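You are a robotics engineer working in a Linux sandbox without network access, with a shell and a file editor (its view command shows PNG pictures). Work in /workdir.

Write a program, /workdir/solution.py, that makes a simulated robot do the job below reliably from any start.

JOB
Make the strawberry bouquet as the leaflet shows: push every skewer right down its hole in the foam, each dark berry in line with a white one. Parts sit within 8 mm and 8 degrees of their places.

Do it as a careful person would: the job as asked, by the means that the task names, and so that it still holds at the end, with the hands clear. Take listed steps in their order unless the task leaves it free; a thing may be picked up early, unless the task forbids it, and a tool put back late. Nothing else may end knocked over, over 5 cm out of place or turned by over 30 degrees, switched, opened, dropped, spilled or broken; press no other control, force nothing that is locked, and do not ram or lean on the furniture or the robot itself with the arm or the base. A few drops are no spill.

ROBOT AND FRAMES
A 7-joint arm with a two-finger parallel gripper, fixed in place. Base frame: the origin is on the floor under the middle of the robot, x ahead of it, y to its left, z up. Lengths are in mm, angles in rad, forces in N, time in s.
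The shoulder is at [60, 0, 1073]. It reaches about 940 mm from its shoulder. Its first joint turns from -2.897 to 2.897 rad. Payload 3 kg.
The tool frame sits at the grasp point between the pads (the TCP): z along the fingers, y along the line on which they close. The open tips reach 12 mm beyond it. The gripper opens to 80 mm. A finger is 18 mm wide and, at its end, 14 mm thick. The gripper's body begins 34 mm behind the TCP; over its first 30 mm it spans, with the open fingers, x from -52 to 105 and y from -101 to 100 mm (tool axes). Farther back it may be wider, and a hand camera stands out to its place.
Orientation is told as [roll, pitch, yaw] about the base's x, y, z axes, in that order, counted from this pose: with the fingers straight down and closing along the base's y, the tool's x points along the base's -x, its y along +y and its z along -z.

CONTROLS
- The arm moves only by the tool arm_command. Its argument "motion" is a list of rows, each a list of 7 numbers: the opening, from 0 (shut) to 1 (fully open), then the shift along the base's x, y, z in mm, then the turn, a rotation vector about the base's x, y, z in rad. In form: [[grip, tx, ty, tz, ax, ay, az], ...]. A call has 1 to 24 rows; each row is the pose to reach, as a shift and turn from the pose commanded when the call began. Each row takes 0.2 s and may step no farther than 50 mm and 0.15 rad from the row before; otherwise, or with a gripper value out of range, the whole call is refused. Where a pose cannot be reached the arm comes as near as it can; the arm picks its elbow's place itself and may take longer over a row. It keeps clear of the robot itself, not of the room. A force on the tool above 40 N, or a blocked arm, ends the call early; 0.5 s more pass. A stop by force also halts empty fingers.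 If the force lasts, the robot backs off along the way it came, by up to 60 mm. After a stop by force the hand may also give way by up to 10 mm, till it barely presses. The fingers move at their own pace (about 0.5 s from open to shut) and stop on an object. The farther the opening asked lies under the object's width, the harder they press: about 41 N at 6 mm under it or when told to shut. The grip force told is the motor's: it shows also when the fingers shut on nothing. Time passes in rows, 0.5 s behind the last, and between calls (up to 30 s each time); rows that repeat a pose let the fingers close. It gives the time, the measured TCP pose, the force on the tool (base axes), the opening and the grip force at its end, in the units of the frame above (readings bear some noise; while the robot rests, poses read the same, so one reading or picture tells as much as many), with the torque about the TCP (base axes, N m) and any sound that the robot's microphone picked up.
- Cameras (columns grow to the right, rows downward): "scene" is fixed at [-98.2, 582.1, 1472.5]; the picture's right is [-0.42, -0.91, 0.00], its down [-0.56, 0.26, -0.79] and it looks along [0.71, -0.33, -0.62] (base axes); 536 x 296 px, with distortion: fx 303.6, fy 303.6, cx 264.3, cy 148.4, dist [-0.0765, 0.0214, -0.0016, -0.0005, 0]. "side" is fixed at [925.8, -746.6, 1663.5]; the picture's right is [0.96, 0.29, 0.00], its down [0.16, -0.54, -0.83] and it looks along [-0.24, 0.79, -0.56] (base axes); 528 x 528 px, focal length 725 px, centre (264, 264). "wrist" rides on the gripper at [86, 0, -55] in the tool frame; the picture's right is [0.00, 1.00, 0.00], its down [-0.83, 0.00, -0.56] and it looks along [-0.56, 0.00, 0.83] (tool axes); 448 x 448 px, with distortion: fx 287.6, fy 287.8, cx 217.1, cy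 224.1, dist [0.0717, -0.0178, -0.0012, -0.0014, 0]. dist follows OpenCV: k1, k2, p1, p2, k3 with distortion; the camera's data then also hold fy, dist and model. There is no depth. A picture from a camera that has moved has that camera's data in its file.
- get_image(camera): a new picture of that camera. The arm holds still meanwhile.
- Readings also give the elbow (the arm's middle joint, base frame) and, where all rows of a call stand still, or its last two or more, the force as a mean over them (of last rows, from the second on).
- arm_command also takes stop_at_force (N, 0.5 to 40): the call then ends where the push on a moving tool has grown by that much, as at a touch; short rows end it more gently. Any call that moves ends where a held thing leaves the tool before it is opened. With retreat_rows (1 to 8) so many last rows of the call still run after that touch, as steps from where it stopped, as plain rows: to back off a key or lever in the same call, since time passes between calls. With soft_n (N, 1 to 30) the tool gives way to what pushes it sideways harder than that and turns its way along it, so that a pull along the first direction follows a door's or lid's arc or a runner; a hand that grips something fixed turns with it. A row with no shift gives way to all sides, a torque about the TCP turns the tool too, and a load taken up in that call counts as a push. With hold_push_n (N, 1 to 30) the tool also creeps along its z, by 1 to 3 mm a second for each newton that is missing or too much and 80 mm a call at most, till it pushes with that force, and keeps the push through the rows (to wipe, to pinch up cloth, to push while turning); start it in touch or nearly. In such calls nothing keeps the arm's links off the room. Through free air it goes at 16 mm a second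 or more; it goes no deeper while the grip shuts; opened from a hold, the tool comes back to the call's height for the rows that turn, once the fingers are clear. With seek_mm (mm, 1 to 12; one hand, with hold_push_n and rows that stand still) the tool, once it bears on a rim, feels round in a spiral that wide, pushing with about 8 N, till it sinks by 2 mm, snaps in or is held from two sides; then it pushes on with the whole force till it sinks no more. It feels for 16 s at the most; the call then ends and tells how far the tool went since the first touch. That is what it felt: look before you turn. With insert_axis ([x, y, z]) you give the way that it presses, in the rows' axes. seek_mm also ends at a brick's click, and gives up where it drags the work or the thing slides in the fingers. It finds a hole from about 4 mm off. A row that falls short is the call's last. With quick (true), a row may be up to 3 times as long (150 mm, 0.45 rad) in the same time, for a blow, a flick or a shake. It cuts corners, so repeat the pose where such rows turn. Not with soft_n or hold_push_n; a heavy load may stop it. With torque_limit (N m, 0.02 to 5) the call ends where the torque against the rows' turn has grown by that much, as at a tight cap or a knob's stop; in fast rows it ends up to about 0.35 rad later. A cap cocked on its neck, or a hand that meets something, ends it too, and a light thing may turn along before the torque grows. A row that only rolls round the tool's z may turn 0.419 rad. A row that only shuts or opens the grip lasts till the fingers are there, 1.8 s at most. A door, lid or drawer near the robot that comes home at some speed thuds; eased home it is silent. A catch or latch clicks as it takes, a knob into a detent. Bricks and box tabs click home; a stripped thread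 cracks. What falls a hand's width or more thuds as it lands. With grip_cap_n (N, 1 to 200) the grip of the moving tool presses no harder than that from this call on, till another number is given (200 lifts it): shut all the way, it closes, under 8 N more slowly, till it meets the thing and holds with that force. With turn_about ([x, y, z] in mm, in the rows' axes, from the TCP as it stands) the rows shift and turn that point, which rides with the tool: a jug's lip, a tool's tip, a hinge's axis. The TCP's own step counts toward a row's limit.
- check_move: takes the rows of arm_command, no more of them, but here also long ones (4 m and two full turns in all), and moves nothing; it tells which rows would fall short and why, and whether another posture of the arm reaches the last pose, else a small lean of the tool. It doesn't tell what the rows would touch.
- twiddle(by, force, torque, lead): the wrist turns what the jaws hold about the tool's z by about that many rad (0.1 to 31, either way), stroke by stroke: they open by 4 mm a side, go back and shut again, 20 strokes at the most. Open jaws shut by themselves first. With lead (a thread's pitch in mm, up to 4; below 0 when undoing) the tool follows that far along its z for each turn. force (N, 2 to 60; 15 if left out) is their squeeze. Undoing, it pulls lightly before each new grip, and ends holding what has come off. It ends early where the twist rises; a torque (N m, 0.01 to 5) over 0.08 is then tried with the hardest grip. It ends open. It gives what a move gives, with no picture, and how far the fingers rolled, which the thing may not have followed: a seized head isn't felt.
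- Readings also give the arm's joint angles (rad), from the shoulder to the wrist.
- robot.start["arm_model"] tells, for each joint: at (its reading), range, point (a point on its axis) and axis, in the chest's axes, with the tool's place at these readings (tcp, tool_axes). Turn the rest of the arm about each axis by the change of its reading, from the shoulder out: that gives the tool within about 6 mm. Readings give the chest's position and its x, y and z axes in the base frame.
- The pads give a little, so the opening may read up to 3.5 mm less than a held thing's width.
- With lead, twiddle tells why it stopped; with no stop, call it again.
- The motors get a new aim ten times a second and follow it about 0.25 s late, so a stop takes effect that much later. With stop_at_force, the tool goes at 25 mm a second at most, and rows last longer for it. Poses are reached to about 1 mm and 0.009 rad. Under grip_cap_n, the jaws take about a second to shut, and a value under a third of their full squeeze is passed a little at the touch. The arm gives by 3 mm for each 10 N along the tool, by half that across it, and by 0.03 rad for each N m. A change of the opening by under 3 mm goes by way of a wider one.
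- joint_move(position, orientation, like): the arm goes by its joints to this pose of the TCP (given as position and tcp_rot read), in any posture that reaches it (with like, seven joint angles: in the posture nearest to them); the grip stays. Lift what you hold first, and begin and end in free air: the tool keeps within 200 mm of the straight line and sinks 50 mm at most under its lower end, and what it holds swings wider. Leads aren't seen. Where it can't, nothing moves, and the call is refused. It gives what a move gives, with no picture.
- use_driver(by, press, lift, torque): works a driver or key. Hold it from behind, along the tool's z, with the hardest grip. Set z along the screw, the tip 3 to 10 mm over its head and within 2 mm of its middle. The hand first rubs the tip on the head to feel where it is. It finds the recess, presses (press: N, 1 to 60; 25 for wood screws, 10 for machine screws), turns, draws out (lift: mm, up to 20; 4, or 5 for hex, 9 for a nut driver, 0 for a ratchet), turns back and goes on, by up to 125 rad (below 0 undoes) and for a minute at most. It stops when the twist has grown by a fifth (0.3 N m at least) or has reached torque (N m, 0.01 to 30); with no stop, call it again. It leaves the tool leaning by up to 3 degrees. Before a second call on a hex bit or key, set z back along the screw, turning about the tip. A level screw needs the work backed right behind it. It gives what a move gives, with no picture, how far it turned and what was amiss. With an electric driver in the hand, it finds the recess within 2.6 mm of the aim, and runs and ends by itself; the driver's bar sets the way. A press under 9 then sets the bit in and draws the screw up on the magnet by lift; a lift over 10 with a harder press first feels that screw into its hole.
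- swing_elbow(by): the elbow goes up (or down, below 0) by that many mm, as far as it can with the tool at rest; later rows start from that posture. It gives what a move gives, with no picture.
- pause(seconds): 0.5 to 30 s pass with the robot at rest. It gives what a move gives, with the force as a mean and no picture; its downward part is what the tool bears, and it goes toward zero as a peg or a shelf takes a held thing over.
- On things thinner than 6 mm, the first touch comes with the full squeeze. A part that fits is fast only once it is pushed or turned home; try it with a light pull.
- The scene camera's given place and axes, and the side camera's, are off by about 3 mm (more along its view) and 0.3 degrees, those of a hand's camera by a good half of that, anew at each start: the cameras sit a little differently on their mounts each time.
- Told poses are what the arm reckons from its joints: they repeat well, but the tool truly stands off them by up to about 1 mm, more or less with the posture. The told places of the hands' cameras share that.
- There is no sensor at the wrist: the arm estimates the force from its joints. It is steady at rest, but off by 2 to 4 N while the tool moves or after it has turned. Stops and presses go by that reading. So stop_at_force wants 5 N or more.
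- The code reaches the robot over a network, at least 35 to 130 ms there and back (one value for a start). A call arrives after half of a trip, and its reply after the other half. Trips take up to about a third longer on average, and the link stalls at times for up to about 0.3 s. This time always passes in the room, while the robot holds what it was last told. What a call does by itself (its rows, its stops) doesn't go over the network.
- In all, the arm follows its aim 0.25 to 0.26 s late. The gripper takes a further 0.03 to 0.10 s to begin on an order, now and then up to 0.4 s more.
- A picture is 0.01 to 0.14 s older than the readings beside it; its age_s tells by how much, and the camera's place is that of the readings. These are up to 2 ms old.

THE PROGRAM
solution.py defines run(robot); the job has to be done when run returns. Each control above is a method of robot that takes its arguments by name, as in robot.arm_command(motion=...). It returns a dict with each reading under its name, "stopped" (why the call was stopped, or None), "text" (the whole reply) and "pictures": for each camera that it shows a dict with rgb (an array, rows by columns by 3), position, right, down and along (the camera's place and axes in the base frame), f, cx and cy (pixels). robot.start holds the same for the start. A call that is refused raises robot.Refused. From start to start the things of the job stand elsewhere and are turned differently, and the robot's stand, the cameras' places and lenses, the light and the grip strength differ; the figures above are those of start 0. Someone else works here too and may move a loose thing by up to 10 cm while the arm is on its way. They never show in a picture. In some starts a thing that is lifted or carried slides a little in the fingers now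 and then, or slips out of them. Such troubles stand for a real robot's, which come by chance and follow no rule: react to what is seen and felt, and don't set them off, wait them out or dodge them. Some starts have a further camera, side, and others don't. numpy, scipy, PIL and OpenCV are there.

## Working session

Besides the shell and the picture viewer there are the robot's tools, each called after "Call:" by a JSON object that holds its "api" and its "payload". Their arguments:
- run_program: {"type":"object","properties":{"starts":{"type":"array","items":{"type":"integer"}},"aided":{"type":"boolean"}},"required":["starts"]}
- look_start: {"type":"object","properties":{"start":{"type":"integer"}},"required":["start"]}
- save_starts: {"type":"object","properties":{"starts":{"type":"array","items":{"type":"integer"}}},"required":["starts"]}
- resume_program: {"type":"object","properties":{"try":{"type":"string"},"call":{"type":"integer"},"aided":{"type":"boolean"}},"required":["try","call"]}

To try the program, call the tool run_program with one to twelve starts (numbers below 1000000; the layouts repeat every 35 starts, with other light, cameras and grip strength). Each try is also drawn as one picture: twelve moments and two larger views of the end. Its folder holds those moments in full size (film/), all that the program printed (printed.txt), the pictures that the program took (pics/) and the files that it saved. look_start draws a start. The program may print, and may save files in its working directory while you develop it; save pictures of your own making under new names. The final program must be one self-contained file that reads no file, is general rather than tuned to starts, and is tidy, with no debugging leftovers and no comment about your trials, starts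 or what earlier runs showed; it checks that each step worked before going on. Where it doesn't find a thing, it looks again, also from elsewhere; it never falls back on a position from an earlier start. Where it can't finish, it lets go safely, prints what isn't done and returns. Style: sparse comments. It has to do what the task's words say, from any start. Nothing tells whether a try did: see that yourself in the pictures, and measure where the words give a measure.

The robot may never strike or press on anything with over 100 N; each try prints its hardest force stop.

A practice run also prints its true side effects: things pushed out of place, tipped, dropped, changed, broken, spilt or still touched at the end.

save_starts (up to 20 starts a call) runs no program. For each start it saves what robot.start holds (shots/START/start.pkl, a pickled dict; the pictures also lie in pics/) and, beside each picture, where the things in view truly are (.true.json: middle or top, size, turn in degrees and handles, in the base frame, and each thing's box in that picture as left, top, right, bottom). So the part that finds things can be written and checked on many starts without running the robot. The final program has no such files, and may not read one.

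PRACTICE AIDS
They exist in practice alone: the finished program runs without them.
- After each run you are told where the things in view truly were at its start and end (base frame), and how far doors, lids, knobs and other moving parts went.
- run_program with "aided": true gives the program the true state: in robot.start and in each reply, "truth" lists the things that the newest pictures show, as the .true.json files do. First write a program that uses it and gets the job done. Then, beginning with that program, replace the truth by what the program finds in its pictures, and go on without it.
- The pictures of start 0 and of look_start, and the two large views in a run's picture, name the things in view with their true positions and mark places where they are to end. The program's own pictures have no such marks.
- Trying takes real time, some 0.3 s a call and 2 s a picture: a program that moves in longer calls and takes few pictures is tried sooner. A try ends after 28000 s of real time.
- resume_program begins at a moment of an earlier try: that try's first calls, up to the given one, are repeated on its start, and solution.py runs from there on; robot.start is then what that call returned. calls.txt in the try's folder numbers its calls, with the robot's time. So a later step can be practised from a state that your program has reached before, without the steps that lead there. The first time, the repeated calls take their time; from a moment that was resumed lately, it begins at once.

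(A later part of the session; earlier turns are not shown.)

View /workdir/v/a.png

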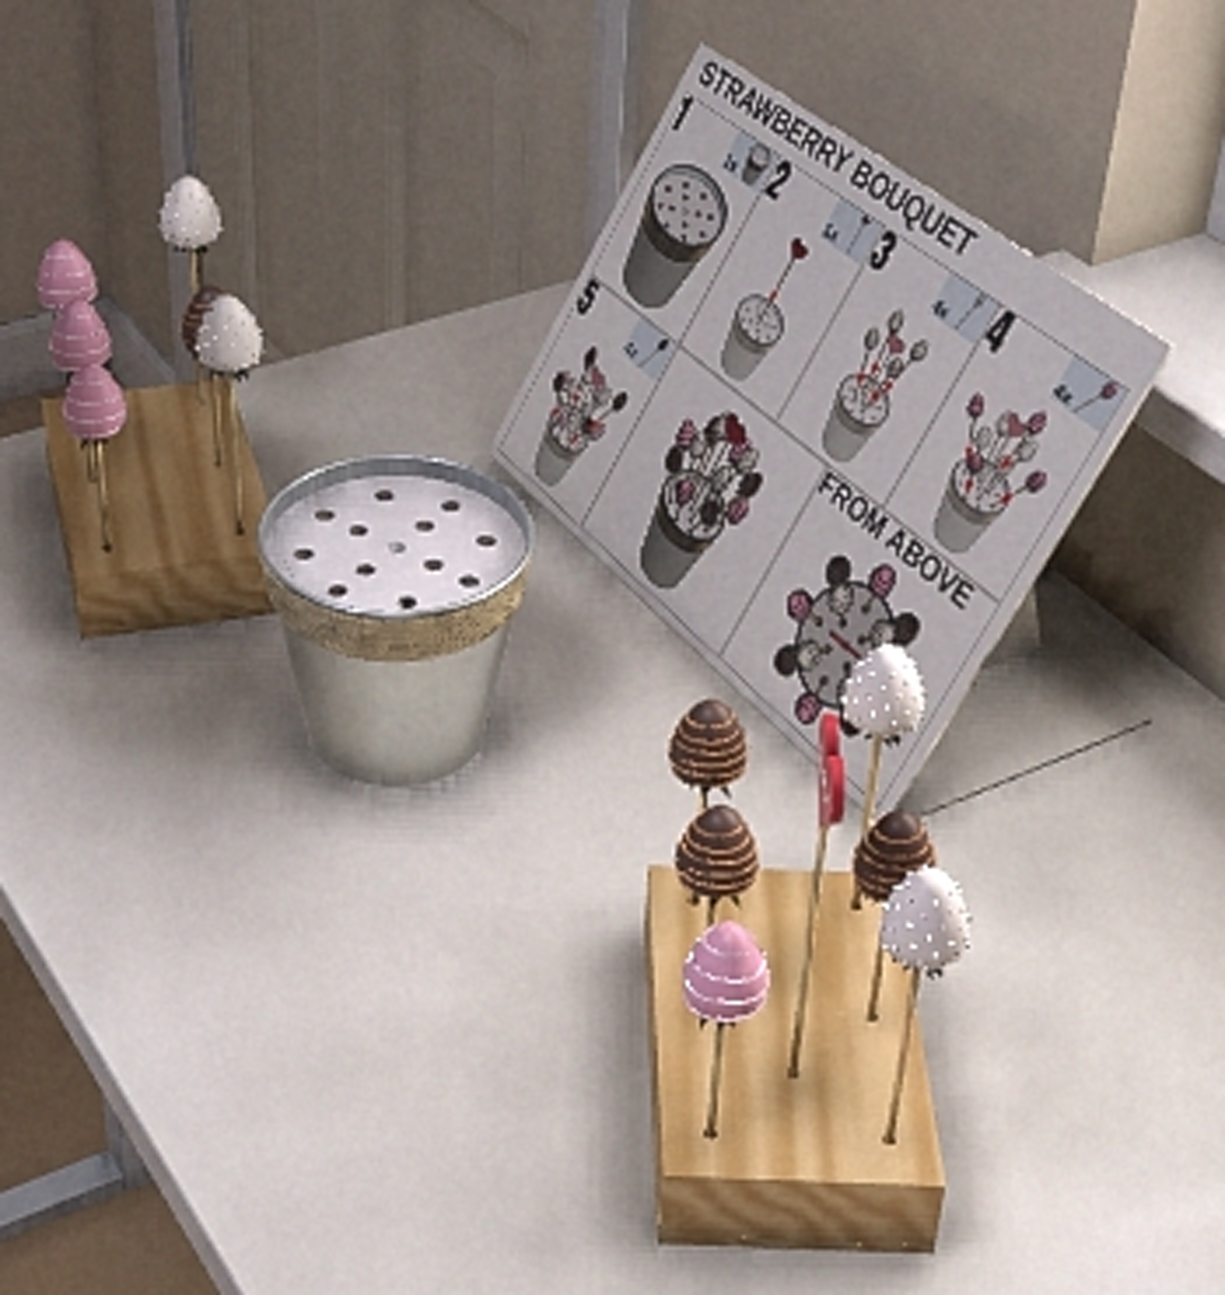

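```bash
cd /workdir; python3 -c "
import cv2,numpy as np
ims=[cv2.imread(f'shots/{s}/pics/000_scene.png') for s in range(12)]
cv2.imwrite('v/a.png',np.vstack([np.hstack(ims[i*3:i*3+3]) for i in range(4)]))
ims=[cv2.imread(f'shots/{s}/pics/000_wrist.png') for s in range(12)]
cv2.imwrite('v/b.png',np.vstack([np.hstack(ims[i*4:i*4+4]) for i in range(3)]))
print(cv2.__version__)
import scipy; print(scipy.__version__, np.__version__)
"; cat shots/2/pics/000_scene.true.json | tr '{' '\n' | grep -v pop; which gcc g++ cc; python3 -c "import torch"; python3 -c "import mujoco";  python3 -c "import matplotlib"
```

```text
4.12.0
1.16.1 2.3.5

"time_s": 0.0, "things": [
"name": "weighted tin planter pot", "centre": [628.0, 317.0, 799.0], "size": [151.0, 151.0, 138.0], "yaw": -71.0, "tilt": 0, "foot_top_z": [730.0, 868.0], "box": [270, 139, 313, 188]}, 
"name": "heart pick", "centre": [815.0, 58.0, 857.0], "size": [55.0, 5.0, 242.0], "yaw": -55.0, "tilt": 1, "foot_top_z": [736.0, 978.0], "box": [346, 206, 372, 241]}, 
"name": "drying stand", "centre": [427.0, 499.0, 753.0], "size": [200.0, 124.0, 46.0], "yaw": -18.0, "tilt": 0, "foot_top_z": [730.0, 776.0], "box": [214, 115, 270, 156]}]}which: no gcc in (/usr/local/sbin:/usr/local/bin:/usr/sbin:/usr/bin:/sbin:/bin)
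which: no g++ in (/usr/local/sbin:/usr/local/bin:/usr/sbin:/usr/bin:/sbin:/bin)
which: no cc in (/usr/local/sbin:/usr/local/bin:/usr/sbin:/usr/bin:/sbin:/bin)
Traceback (most recent call last):
  File "<string>", line 1, in <module>
    import torch
ModuleNotFoundError: No module named 'torch'
Traceback (most recent call last):
  File "<string>", line 1, in <module>
    import matplotlib
ModuleNotFoundError: No module named 'matplotlib'
```

View /workdir/v/a.png

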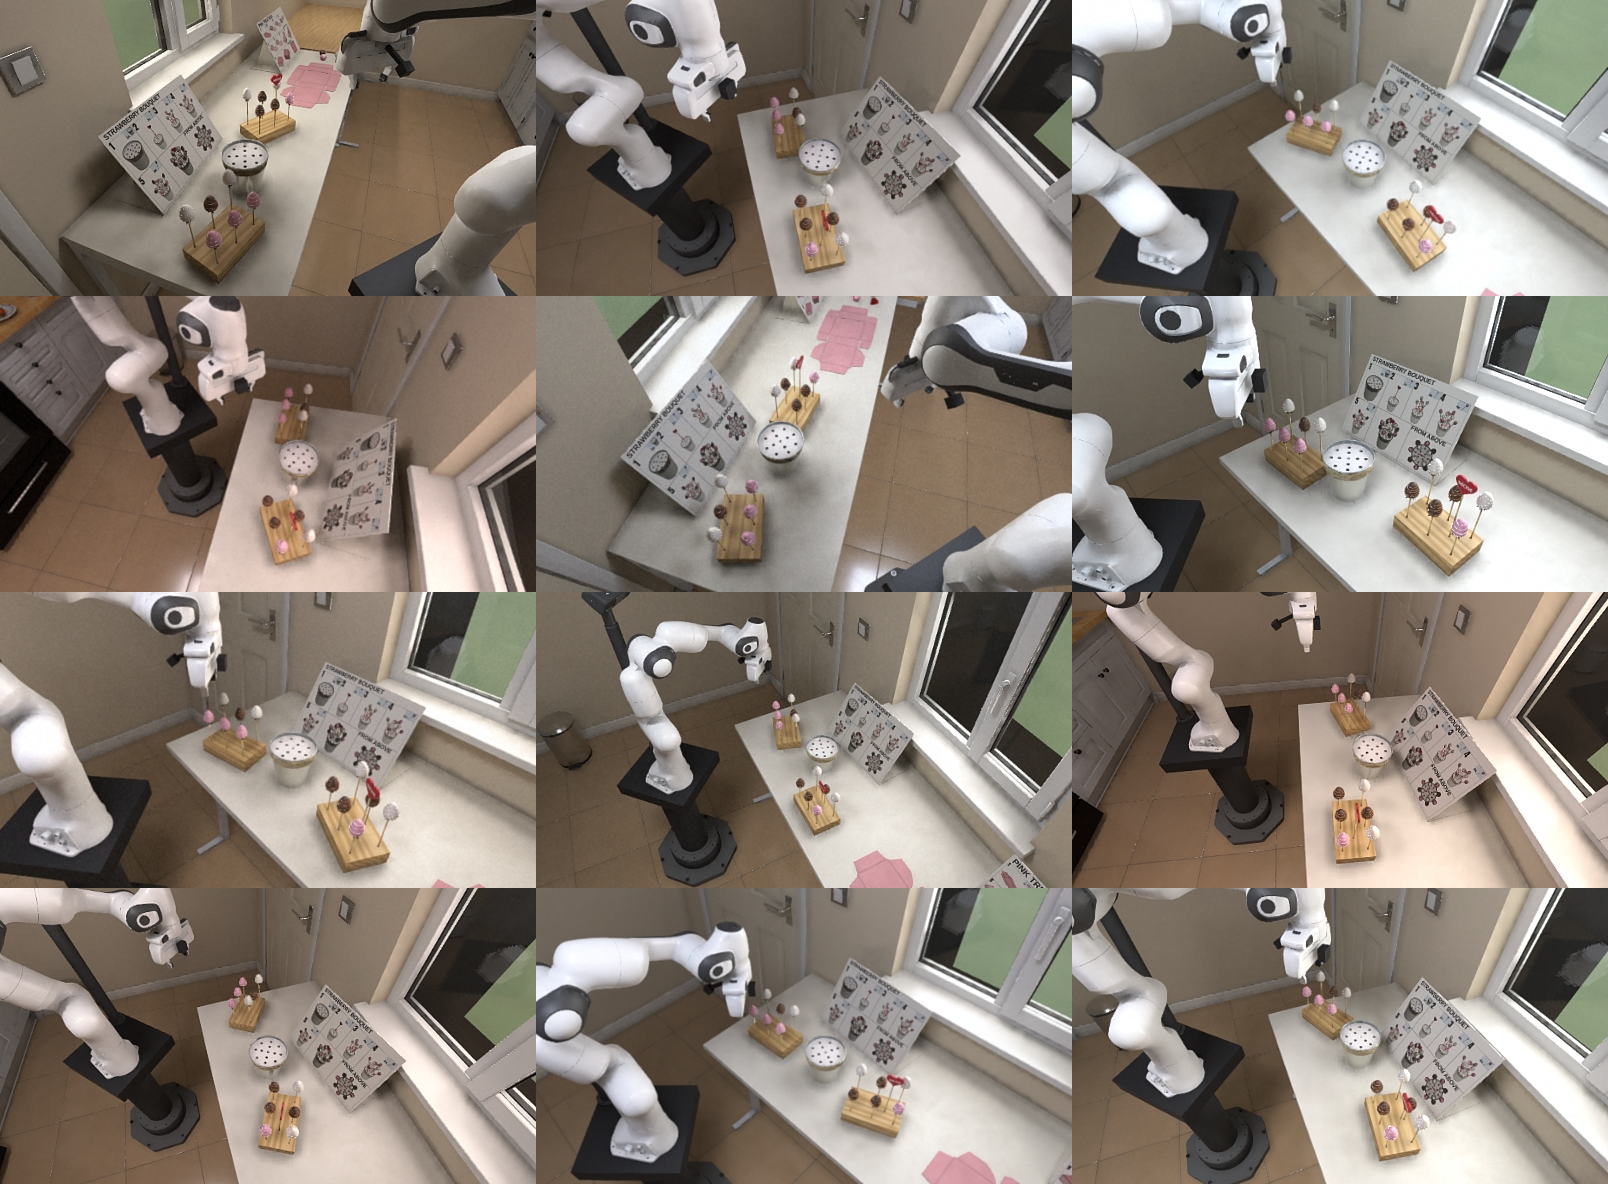

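View /workdir/v/b.png

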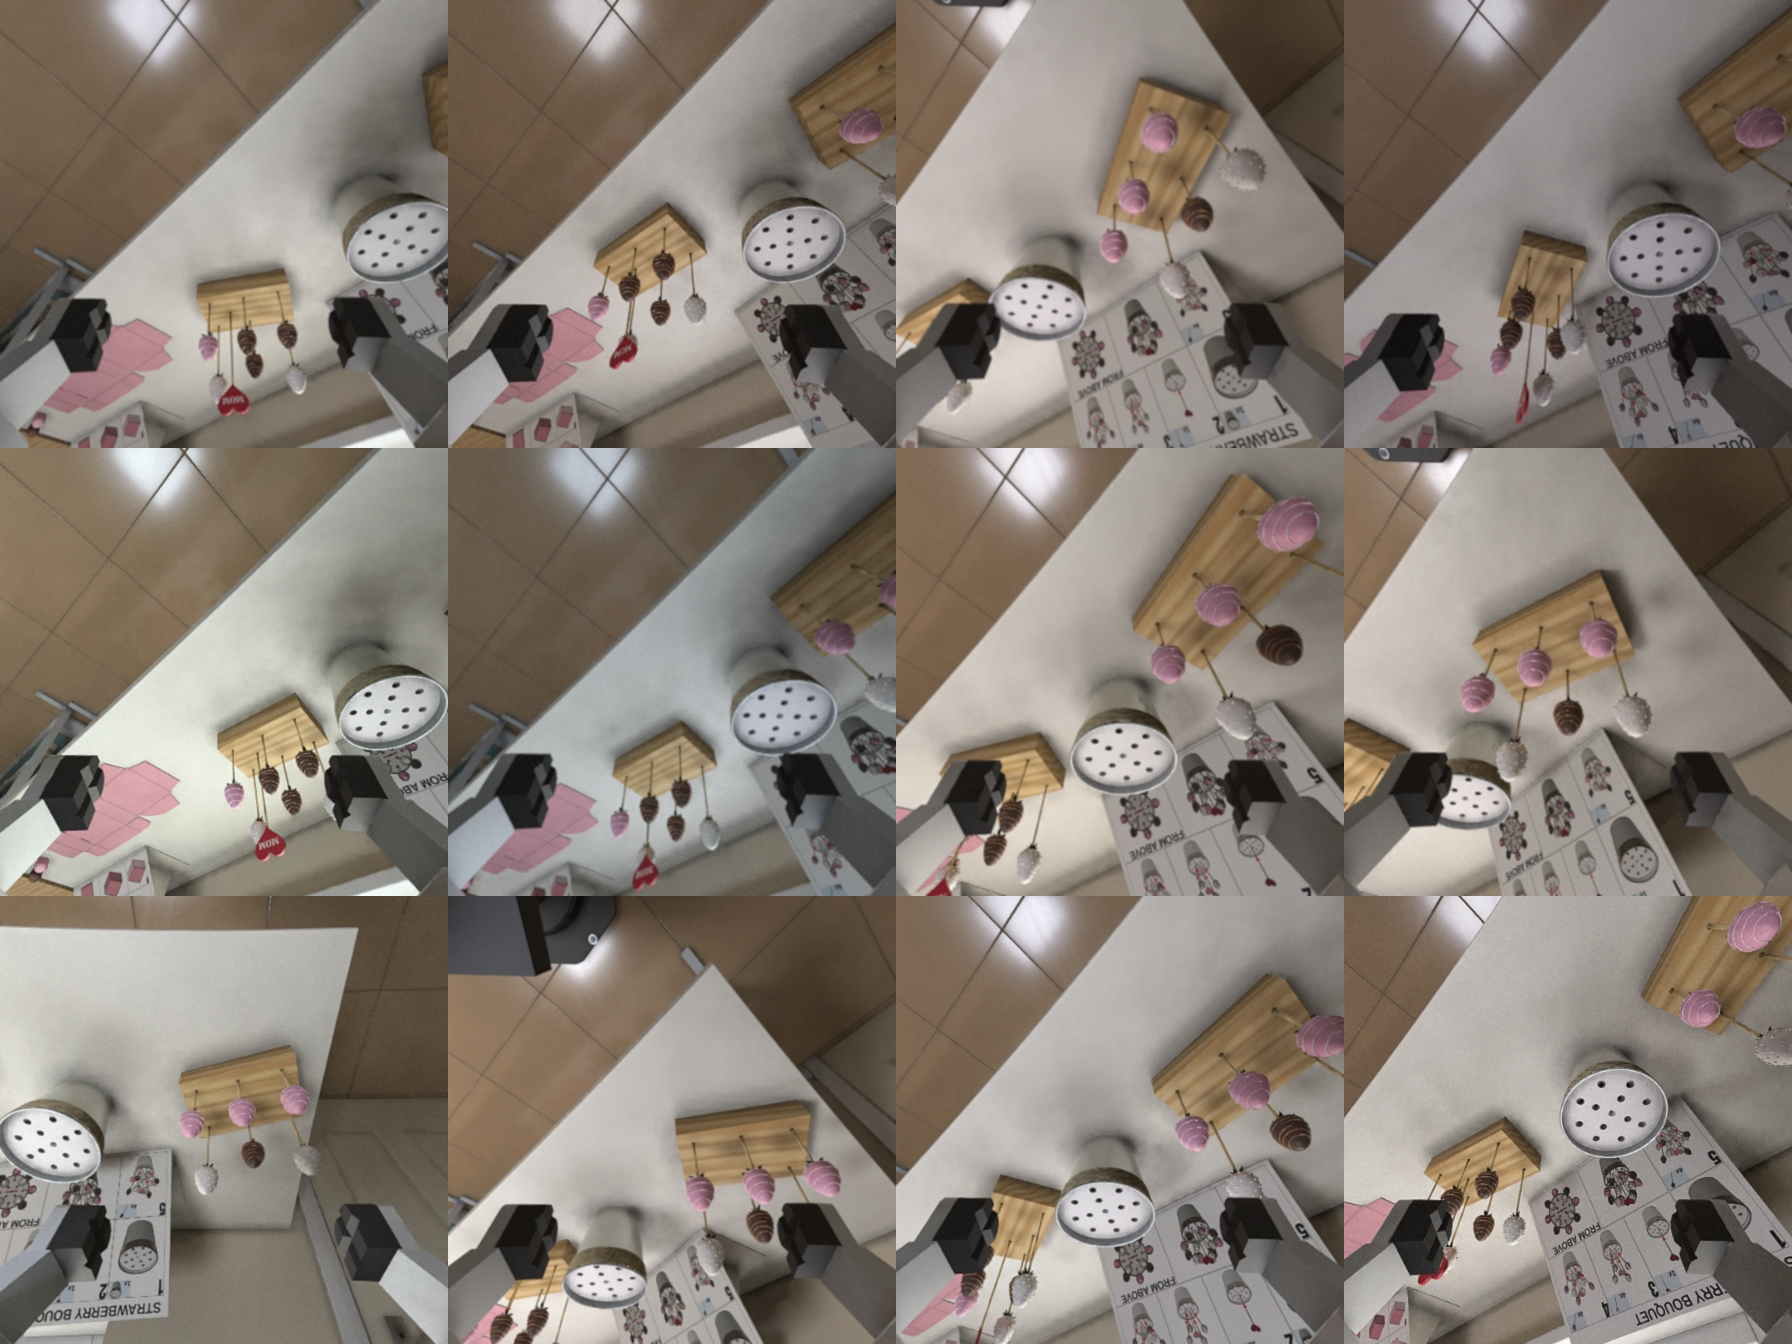

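```bash
cd /workdir; cat > util.py <<'E'
import numpy as np, cv2, pickle, json
from scipy.spatial.transform import Rotation as Rot
def KD(c):
    K=np.array([[c['f'],0,c['cx']],[0,c.get('fy',c['f']),c['cy']],[0,0,1.]])
    D=np.array(c.get('dist',np.zeros(5)),float)
    return K,D
def axes(c): return np.array([c['right'],c['down'],c['along']],float)
def proj(c,P):
    P=np.atleast_2d(np.array(P,float)); K,D=KD(c)
    q=(P-np.array(c['position']))@axes(c).T
    return cv2.projectPoints(q,np.zeros(3),np.zeros(3),K,D)[0].reshape(-1,2)
def rays(c,uv):
    K,D=KD(c); uv=np.array(uv,float).reshape(-1,1,2)
    n=cv2.undistortPoints(uv,K,D).reshape(-1,2)
    d=np.c_[n,np.ones(len(n))]@axes(c)
    return d/np.linalg.norm(d,axis=1)[:,None]
def onz(c,uv,z):
    d=rays(c,uv); p=np.array(c['position']); return p+d*((z-p[2])/d[:,2])[:,None]
def tri(obs):
    A=np.zeros((3,3));b=np.zeros(3)
    for c,uv in obs:
        d=rays(c,uv)[0]; M=np.eye(3)-np.outer(d,d); A+=M; b+=M@np.array(c['position'])
    return np.linalg.solve(A,b)
def start(s): return pickle.load(open(f'/workdir/shots/{s}/start.pkl','rb'))
def truth(s): return json.load(open(f'/workdir/shots/{s%35}/pics/000_scene.true.json'))['things']
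def loadpic(path):
    c=json.load(open(path.replace('.png','.json'))); c['rgb']=cv2.imread(path)[:,:,::-1].copy(); return c
E
python3 -c "
from util import *
p=start(0)['pictures']
print(tri([(p['side'],(350.6,142)),(p['scene'],(98,131))]))
print(tri([(p['side'],(484.9,228)),(p['scene'],(183,75))]))
print(tri([(p['side'],(290.9,260)),(p['scene'],(163,214))]))
print(onz(p['side'],[(402.9,362.9)],730))
for s in range(0,40,3):
    st=start(s); c=st['pictures']['wrist']
    R=Rot.from_euler('xyz',st['tcp_rot']).as_matrix()@np.diag([-1,1,-1.])
    print(s,st['chest position'],np.round(R.T@(c['position']-st['position']),1),np.round(axes(c)@R,4)[[0,2]].ravel(),c['cx'],c['cy'],c['fy'],c['dist'], st['pictures']['scene'].get('model'))
"
```

```text
[ 690.6334474   707.14772815 1005.67540104]
[982.99487362 413.43222524 997.9641587 ]
[585.81350558 609.29819163 733.39710757]
[[880.35533033 329.74709597 730.        ]]
0 [0.0, 0.1, 1072.9] [ 85.7   0.6 -55.2] [-7.000e-04  1.000e+00  9.000e-04 -5.627e-01 -1.100e-03  8.267e-01] 217.1 224.1 287.8 [ 0.0717 -0.0178 -0.0012 -0.0014  0.    ] radial
3 [0.0, 0.1, 1072.9] [ 84.8   0.2 -55.7] [-2.000e-04  1.000e+00  3.000e-04 -5.611e-01 -4.000e-04  8.277e-01] 217.1 224.1 287.8 [ 0.0717 -0.0178 -0.0012 -0.0014  0.    ] radial
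6 [-0.0, -0.1, 1072.9] [ 84.5   0.1 -55.9] [-6.000e-04  1.000e+00 -8.000e-04 -5.598e-01  4.000e-04  8.286e-01] 217.1 224.1 287.8 [ 0.0717 -0.0178 -0.0012 -0.0014  0.    ] radial
9 [0.1, 0.1, 1073.1] [ 85.   -0.1 -55.4] [ 1.100e-03  1.000e+00  1.000e-04 -5.630e-01  6.000e-04  8.266e-01] 217.1 224.1 287.8 [ 0.0717 -0.0178 -0.0012 -0.0014  0.    ] radial
12 [0.1, -0.0, 1073.2] [ 85.7   0.3 -55.1] [-4.000e-04  1.000e+00  3.000e-04 -5.628e-01 -4.000e-04  8.267e-01] 217.1 224.1 287.8 [ 0.0717 -0.0178 -0.0012 -0.0014  0.    ] radial
15 [0.2, 0.0, 1073.1] [ 85.1  -0.2 -55.4] [ 2.000e-04  1.000e+00 -1.100e-03 -5.636e-01  1.000e-03  8.261e-01] 217.1 224.1 287.8 [ 0.0717 -0.0178 -0.0012 -0.0014  0.    ] radial
18 [0.0, -0.1, 1073.1] [ 84.7  -0.3 -55.5] [ 8.000e-04  1.000e+00 -1.600e-03 -5.625e-01  1.800e-03  8.268e-01] 217.1 224.1 287.8 [ 0.0717 -0.0178 -0.0012 -0.0014  0.    ] radial
21 [-0.1, 0.2, 1072.9] [ 85.3   0.4 -55.9] [ 6.000e-04  1.000e+00 -2.300e-03 -5.623e-01  2.200e-03  8.270e-01] 217.1 224.1 287.8 [ 0.0717 -0.0178 -0.0012 -0.0014  0.    ] radial
24 [-0.2, 0.1, 1073.1] [ 84.9  -0.3 -55.5] [ 3.000e-04  1.000e+00 -2.000e-04 -5.620e-01  4.000e-04  8.271e-01] 217.1 224.1 287.8 [ 0.0717 -0.0178 -0.0012 -0.0014  0.    ] radial
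27 [-0.1, 0.0, 1073.0] [ 85.2   0.3 -55.6] [ 5.000e-04  1.000e+00  1.000e-04 -5.620e-01  2.000e-04  8.272e-01] 217.1 224.1 287.8 [ 0.0717 -0.0178 -0.0012 -0.0014  0.    ] radial
30 [0.1, -0.1, 1072.9] [ 85.4   0.2 -55.5] [-5.000e-04  1.000e+00 -2.400e-03 -5.629e-01  1.700e-03  8.265e-01] 217.1 224.1 287.8 [ 0.0717 -0.0178 -0.0012 -0.0014  0.    ] radial
33 [0.1, -0.1, 1072.9] [ 85.2  -0.3 -55.7] [ 7.000e-04  1.000e+00 -1.000e-04 -5.626e-01  5.000e-04  8.267e-01] 217.1 224.1 287.8 [ 0.0717 -0.0178 -0.0012 -0.0014  0.    ] radial
36 [0.0, -0.0, 1073.0] [ 85.1  -0.4 -55.9] [ 8.000e-04  1.000e+00 -2.000e-03 -5.622e-01  2.100e-03  8.270e-01] 217.1 224.1 287.8 [ 0.0717 -0.0178 -0.0012 -0.0014  0.    ] radial
39 [-0.1, -0.1, 1073.0] [ 85.    0.1 -55.6] [ 5.000e-04  1.000e+00  1.200e-03 -5.624e-01 -7.000e-04  8.268e-01] 217.1 224.1 287.8 [ 0.0717 -0.0178 -0.0012 -0.0014  0.    ] radial
```

```bash
cd /workdir; cat > base.py <<'E'
import numpy as np, cv2, pickle
from scipy.spatial.transform import Rotation as Rot
R0=np.diag([-1.,1,-1])
CAMP=np.array([85.1,0,-55.6]); CAMA=np.array([[0,1,0],[-0.8269,0,-0.5624],[-0.5624,0,0.8269]])
def unit(v): v=np.array(v,float); return v/np.linalg.norm(v)
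class Arm:
    def __init__(s,robot):
        s.r=robot; s.take(robot.start); s.cp=s.p.copy(); s.cR=s.R.copy(); s.g=min(1,s.last['gripper_width']/80)
    def take(s,o):
        s.last=o; s.p=np.array(o['position']); s.R=Rot.from_euler('xyz',o['tcp_rot']).as_matrix()@R0
        return o
    def go(s,p,R=None,g=None,step=40,ang=0.12,hold=0,**kw):
        R=s.cR if R is None else R; p=np.array(p,float)
        if g is not None: s.g=g
        rv=Rot.from_matrix(R@s.cR.T).as_rotvec(); d=p-s.cp
        n=int(max(1,np.ceil(np.linalg.norm(d)/step),np.ceil(np.linalg.norm(rv)/ang)))
        fr=[k/n for k in range(1,n+1)]+[1]*hold; f0=0
        while fr:
            ch,fr=fr[:24],fr[24:]
            o=s.take(s.r.arm_command(motion=[[s.g,*map(float,d*(f-f0)),*map(float,rv*(f-f0))] for f in ch],**kw)); f0=ch[-1]
            if o['stopped']:
                print('STOP',o['text']); s.cp=s.p.copy(); s.cR=s.R.copy(); return o
        s.cp=p; s.cR=R
        return o
    def pic(s,cam='wrist'):
        o=s.r.get_image(camera=cam); return o
def campose(pos,target,right):
    a=unit(np.array(target)-pos); r=np.array(right,float); r=unit(r-a*(a@r)); d=np.cross(a,r)
    R=np.array([r,d,a]).T@CAMA
    R=Rot.from_matrix(R).as_matrix()
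    return np.array(pos)-R@CAMP,R
E
cat base.py > solution.py; cat >> solution.py <<'E'
def run(robot):
    A=Arm(robot)
    print(robot.start.get('truth'))
    pot=np.array([601,327,860.])
    rt=np.array([-0.706,0.708,0]); n=np.array([-0.63,-0.62,0.467]); up=unit([105,98,272]); c=np.array([785,515,867.])
    def view(pos,t,r):
        p,R=campose(pos,t,r); o=A.go(p,R); print(o['text']); print('cmd',p, Rot.from_matrix(R@A.R.T).as_rotvec(), list(o.get('pictures',{}))); o=A.pic(); return o
    def rr(a): return [-np.sin(a),np.cos(a),0]
    o=view(pot+[-30,-15,260],pot,rr(.5)); print(o['text'],o.keys())
    view(pot+[0,0,150],pot,rr(.5))
    view(pot+[-40,-20,135],pot,rr(.5))
    view(pot+[-80,-40,120],pot,rr(.5))
    view(pot+[-100,-55,100],pot,rr(.5))
    view(pot+[-80,-40,220],pot,rr(.5))
    view(c+n*330,c,rt)
    for a,b in [(140,70),(50,70),(-50,70),(-140,70),(-130,-70),(0,-70),(130,-70)]:
        t=c+rt*a+up*b
        view(t+(n*150 if b>0 else n*150+up*30),t+up*15,rt)
    print(robot.check_move(motion=[[1,0,0,100,0,0,0],[1,500,0,100,0,0,0]]))
    A.go(A.cp+[-50,-50,150])
E
```

```text
(no output)
```

Call:
{"api": "run_program", "payload": {"starts": [0], "aided": true}}

```text
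start 0: the program ran to its end; ended at 25 s after 30 calls; force stops 0; side effects: none; picture: runs/004_start0/film.png
truly, at the start (base frame, mm): weighted tin planter pot middle [601.0, 327.0, 799.0], turned -66.0 degrees; heart pick middle [864.0, 87.0, 857.0], turned -76.0 degrees; pearl berry pop middle [400.0, 554.0, 837.0], turned -61.0 degrees; pearl berry pop middle [473.0, 423.0, 837.0], turned -61.0 degrees; pearl berry pop middle [876.0, 206.0, 837.0], turned -76.0 degrees; pearl berry pop middle [912.0, 61.0, 837.0], turned -76.0 degrees; pink berry pop middle [330.0, 516.0, 819.0], turned -61.0 degrees; dark berry pop middle [816.0, 114.0, 819.0], turned -76.0 degrees; pink berry pop middle [366.0, 450.0, 819.0], turned -61.0 degrees; dark berry pop middle [798.0, 187.0, 819.0], turned -76.0 degrees; pink berry pop middle [403.0, 385.0, 819.0], turned -61.0 degrees; dark berry pop middle [436.0, 489.0, 819.0], turned -61.0 degrees; pink berry pop middle [834.0, 42.0, 819.0], turned -76.0 degrees; dark berry pop middle [894.0, 134.0, 819.0], turned -76.0 degrees
truly, at the end (base frame, mm): weighted tin planter pot middle [601.0, 327.0, 799.0], turned -66.0 degrees; heart pick middle [864.0, 87.0, 857.0], turned -76.0 degrees; pearl berry pop middle [400.0, 554.0, 837.0], turned -61.0 degrees; pearl berry pop middle [473.0, 423.0, 837.0], turned -61.0 degrees; pearl berry pop middle [876.0, 206.0, 837.0], turned -76.0 degrees; pearl berry pop middle [912.0, 61.0, 837.0], turned -76.0 degrees; pink berry pop middle [330.0, 516.0, 819.0], turned -61.0 degrees; dark berry pop middle [816.0, 114.0, 819.0], turned -76.0 degrees; pink berry pop middle [366.0, 450.0, 819.0], turned -61.0 degrees; dark berry pop middle [798.0, 187.0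, 819.0], turned -76.0 degrees; pink berry pop middle [403.0, 385.0, 819.0], turned -61.0 degrees; dark berry pop middle [436.0, 489.0, 819.0], turned -61.0 degrees; pink berry pop middle [834.0, 42.0, 819.0], turned -76.0 degrees; dark berry pop middle [894.0, 134.0, 819.0], turned -76.0 degrees; bouquet leaflet middle [796.0, 532.0, 863.0], turned -44.0 degrees; drying stand middle [402.0, 470.0, 753.0], turned -61.0 degrees
truly, parts that move: light switch rocker turns from -7 (shut) to 7 (open) degrees: 7 at the start, 7 to 7 on the way, 7 at the end
', 'would fall short': 'row 2 (row 2: the arm is stretched; short by 426.0 mm and 0.0 rad; no clear posture reaches the last pose from here)', 'truth': [{'name': 'weighted tin planter pot', 'centre': [601.0, 327.0, 799.0], 'size': [151.0, 151.0, 138.0], 'yaw': -66.0, 'tilt': 0, 'foot_top_z': [730.0, 868.0]}, {'name': 'heart pick', 'centre': [864.0, 87.0, 857.0], 'size': [55.0, 5.0, 242.0], 'yaw': -76.0, 'tilt': 1, 'foot_top_z': [736.0, 978.0]}, {'name': 'pearl berry pop', 'centre': [400.0, 554.0, 837.0], 'size': [37.0, 37.0, 201.0], 'yaw': -61.0, 'tilt': 0, 'foot_top_z': [736.0, 937.0]}, {'name': 'pearl berry pop', 'centre': [473.0, 423.0, 837.0], 'size': [37.0, 37.0, 201.0], 'yaw': -61.0, 'tilt': 0, 'foot_top_z': [736.0, 937.0]}, {'name': 'pearl berry pop', 'centre': [876.0, 206.0, 837.0], 'size': [37.0, 37.0, 201.0], 'yaw': -76.0, 'tilt': 1, 'foot_top_z': [736.0, 938.0]}, {'name': 'pearl berry pop', 'centre': [912.0, 61.0, 837.0], 'size': [37.0, 37.0, 201.0], 'yaw': -76.0, 'tilt': 1, 'foot_top_z': [736.0, 938.0]}, {'name': 'pink berry pop', 'centre': [330.0, 516.0, 819.0], 'size': [37.0, 37.0, 166.0], 'yaw': -61.0, 'tilt': 0, 'foot_top_z': [736.0, 902.0]}, {'name': 'dark berry pop', 'centre': [816.0, 114.0, 819.0],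 'size': [37.0, 37.0, 166.0], 'yaw': -76.0, 'tilt': 1, 'foot_top_z': [736.0, 903.0]}, {'name': 'pink berry pop', 'centre': [366.0, 450.0, 819.0], 'size': [37.0, 37.0, 166.0], 'yaw': -61.0, 'tilt': 0, 'foot_top_z': [736.0, 902.0]}, {'name': 'dark berry pop', 'centre': [798.0, 187.0, 819.0], 'size': [37.0, 37.0, 166.0], 'yaw': -76.0, 'tilt': 1, 'foot_top_z': [736.0, 903.0]}, {'name': 'pink berry pop', 'centre': [403.0, 385.0, 819.0], 'size': [37.0, 37.0, 166.0], 'yaw': -61.0, 'tilt': 0, 'foot_top_z': [736.0, 902.0]}, {'name': 'dark berry pop', 'centre': [436.0, 489.0, 819.0], 'size': [37.0, 37.0, 166.0], 'yaw': -61.0, 'tilt': 0, 'foot_top_z': [736.0, 902.0]}, {'name': 'pink berry pop', 'centre': [834.0, 42.0, 819.0], 'size': [37.0, 37.0, 166.0], 'yaw': -76.0, 'tilt': 1, 'foot_top_z': [736.0, 903.0]}, {'name': 'dark berry pop', 'centre': [894.0, 134.0, 819.0], 'size': [37.0, 37.0, 166.0], 'yaw': -76.0, 'tilt': 1, 'foot_top_z': [736.0, 903.0]}, {'name': 'bouquet leaflet', 'centre': [796.0, 532.0, 863.0], 'size': [420.0, 193.0, 265.0], 'yaw': -44.0, 'tilt': 0, 'foot_top_z': [730.0, 995.0]}, {'name': 'drying stand', 'centre': [402.0, 470.0, 753.0], 'size': [200.0, 124.0, 46.0], 'yaw': -61.0, 'tilt': 0, 'foot_top_z': [730.0, 776.0]}], 'pictures': {}}
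```

```bash
cd /workdir; ls runs/004_start0 runs/004_start0/pics runs/004_start0/film; tail -n +2 runs/004_start0/printed.txt | cut -c1-300 | head -30;  grep -E "^(cmd|position|wrist_f)" runs/004_start0/printed.txt; head -5 runs/004_start0/calls.txt | cut -c1-300
```

```text
runs/004_start0:
calls.txt
film
film.png
pics
printed.txt
solution.py

runs/004_start0/film:
00_0s.png
01_0s.png
02_7s.png
03_7s.png
04_12s.png
05_12s.png
06_17s.png
07_17s.png
08_23s.png
09_23s.png
10_25s.png
11_25s.png

runs/004_start0/pics:
000_scene.json
000_scene.png
000_side.json
000_side.png
000_wrist.json
000_wrist.png
002_wrist.json
002_wrist.png
004_wrist.json
004_wrist.png
007_wrist.json
007_wrist.png
009_wrist.json
009_wrist.png
011_wrist.json
011_wrist.png
013_wrist.json
013_wrist.png
016_wrist.json
016_wrist.png
018_wrist.json
018_wrist.png
020_wrist.json
020_wrist.png
023_wrist.json
023_wrist.png
025_wrist.json
025_wrist.png
027_wrist.json
027_wrist.png
029_wrist.json
029_wrist.png
032_wrist.json
032_wrist.png
t: 3.1
position: [616.2, 335.6, 1032.8]
tcp_rot: [-0.005, 0.464, 0.495]
wrist_force: [0.9, 0.4, -0.1]
moment: [0.17, -0.08, -0.2]
gripper_width: 80.0
finger_force: 0.2
joint angles: [0.398, 0.731, 0.234, 1.058, -0.113, 1.831, 0.11]
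elbow: [301.9, 121.9, 1254.0]
joints allow a turn about the tool's z of: [2.094, -4.014]
chest position: [0.0, 0.1, 1072.9]
chest axes: [[1.0, 0.0, 0.0], [0.0, 1.0, 0.0], [0.0, 0.0, 1.0]]
cmd [ 615.76856944  335.9599883  1031.93715795] [-0.00253616  0.00436694  0.00214485] []
taken dict_keys(['stopped', 'text', 'taken', 'truth', 'pictures'])
t: 4.5
position: [635.7, 345.4, 916.5]
tcp_rot: [0.004, 0.593, 0.499]
wrist_force: [1.2, 0.1, 0.9]
moment: [0.15, 0.02, -0.15]
gripper_width: 80.0
finger_force: 0.0
joint angles: [0.459, 1.145, 0.199, 0.625, -0.133, 1.974, 0.086]
elbow: [341.0, 157.1, 1129.9]
joints allow a turn about the tool's z of: [2.094, -3.84]
chest position: [0.0, 0.1, 1072.9]
chest axes: [[1.0, 0.0, 0.0], [0.0, 1.0, 0.0], [0.0, 0.0, 1.0]]
cmd [635.31227454 345.74488101 916.16681157] [-0.00495095  0.00215821  0.00324247] []
t: 6.7
position: [620.7, 338.0, 918.0]
tcp_rot: [-0.008, 0.276, 0.494]
position: [616.2, 335.6, 1032.8]
wrist_force: [0.9, 0.4, -0.1]
cmd [ 615.76856944  335.9599883  1031.93715795] [-0.00253616  0.00436694  0.00214485] []
position: [635.7, 345.4, 916.5]
wrist_force: [1.2, 0.1, 0.9]
cmd [635.31227454 345.74488101 916.16681157] [-0.00495095  0.00215821  0.00324247] []
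position: [620.7, 338.0, 918.0]
wrist_force: [0.7, -1.0, 1.3]
cmd [619.96571517 337.99110199 918.2148059 ] [-0.00350746 -0.00014408  0.00021348] []
position: [599.0, 327.4, 927.9]
wrist_force: [-0.4, 0.0, 2.9]
cmd [598.6734638  327.11086135 928.12204877] [ 0.00192465 -0.00242752  0.00079685] []
position: [585.5, 318.4, 927.3]
wrist_force: [1.0, 1.1, 1.7]
cmd [585.45078307 318.36432034 927.56876446] [-0.00334361  0.00499653 -0.00189578] []
position: [584.6, 320.4, 1007.9]
wrist_force: [0.9, 0.2, 1.5]
cmd [ 584.39746084  320.17062827 1007.79306558] [-0.00160559  0.00515015  0.00391353] []
position: [648.9, 381.1, 1012.0]
wrist_force: [0.0, -0.6, 3.6]
cmd [ 649.16650124  381.49134719 1011.8466446 ] [ 0.00153564  0.00086317 -0.002823  ] []
position: [688.7, 613.9, 1000.9]
wrist_force: [-0.9, -2.1, 2.6]
cmd [688.01796737 614.70893364 999.80824265] [-0.00099913  0.00299928 -0.00103398] []
position: [751.8, 551.0, 1000.5]
wrist_force: [0.4, 1.0, 3.3]
cmd [751.55796737 550.98893364 999.80824265] [-0.00277483  0.00124028 -0.00569953] []
position: [822.8, 479.4, 999.9]
wrist_force: [-0.5, -2.3, 2.9]
cmd [822.15796737 480.18893364 999.80824265] [-0.00077544  0.00040707 -0.00314408] []
position: [831.0, 470.3, 1000.0]
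wrist_force: [1.0, -1.5, 2.2]
cmd [885.69796737 416.46893364 999.80824265] [ 0.00040732  0.00157834 -0.00203538] []
position: [784.6, 440.5, 883.2]
wrist_force: [-0.7, -1.9, 2.0]
cmd [839.5801643  387.40583776 882.38651441] [-2.71817662e-03  4.65160821e-03 -4.80511186e-05] []
position: [692.8, 532.4, 882.5]
wrist_force: [0.1, -0.9, 0.9]
cmd [747.8001643  479.44583776 882.38651441] [-0.00064834  0.00388496  0.00233022] []
position: [601.9, 623.9, 882.2]
wrist_force: [1.6, -2.6, 2.3]
cmd [656.0201643  571.48583776 882.38651441] [-0.00064834  0.00388496  0.00233022] []
1 3.1 s arm_command
2 3.2 s get_image
3 4.5 s arm_command
4 4.5 s get_image
5 6.7 s arm_command
```

View /workdir/runs/004_start0/film.png

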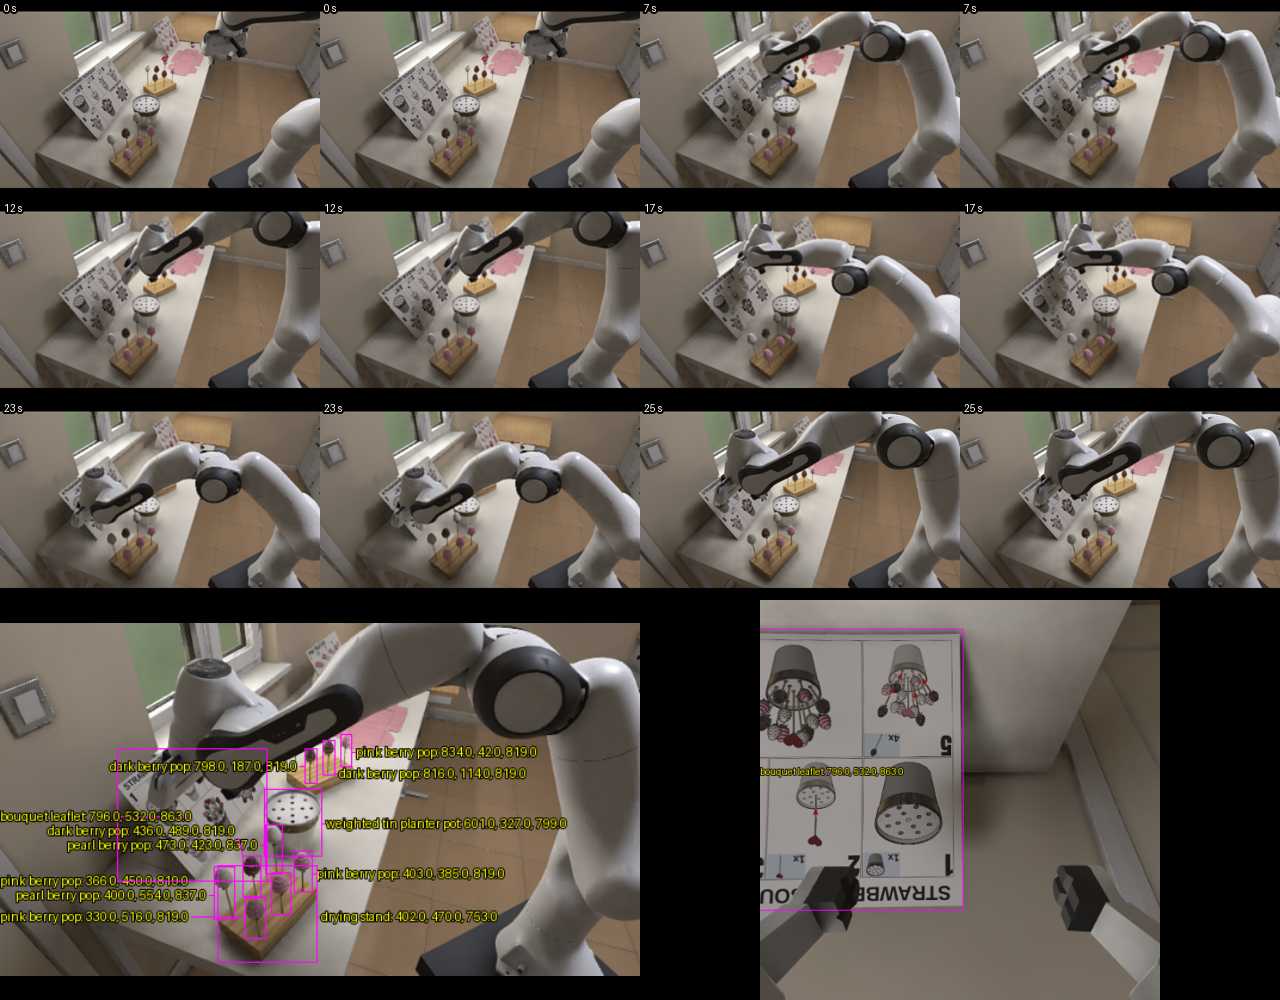

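```bash
cd /workdir; grep -iE "short|stretch" runs/004_start0/printed.txt | cut -c1-300; python3 -c "
import cv2,numpy as np
L=lambda n:cv2.resize(cv2.imread(f'runs/004_start0/pics/{n:03d}_wrist.png')[::-1,::-1],None,fx=2,fy=2,interpolation=cv2.INTER_CUBIC)
cv2.imwrite('v/a.png',np.vstack([np.hstack([L(16),L(23)]),np.hstack([L(27),L(29)])]))
L=lambda n:cv2.resize(cv2.imread(f'runs/004_start0/pics/{n:03d}_wrist.png')[70:380,60:380],None,fx=2.5,fy=2.5,interpolation=cv2.INTER_CUBIC)
cv2.imwrite('v/b.png',np.vstack([np.hstack([L(4),L(7)]),np.hstack([L(9),L(11)])]))
"
```

```text
out of reach, approached as far as the arm can: row 1 (row 1: the arm is stretched; short by 16.0 mm and 0.0 rad)
{'stopped': None, 'text': 'would fall short: row 2 (row 2: the arm is stretched; short by 426.0 mm and 0.0 rad; no clear posture reaches the last pose from here)', 'would fall short': 'row 2 (row 2: the arm is stretched; short by 426.0 mm and 0.0 rad; no clear posture reaches the last pose from here
```

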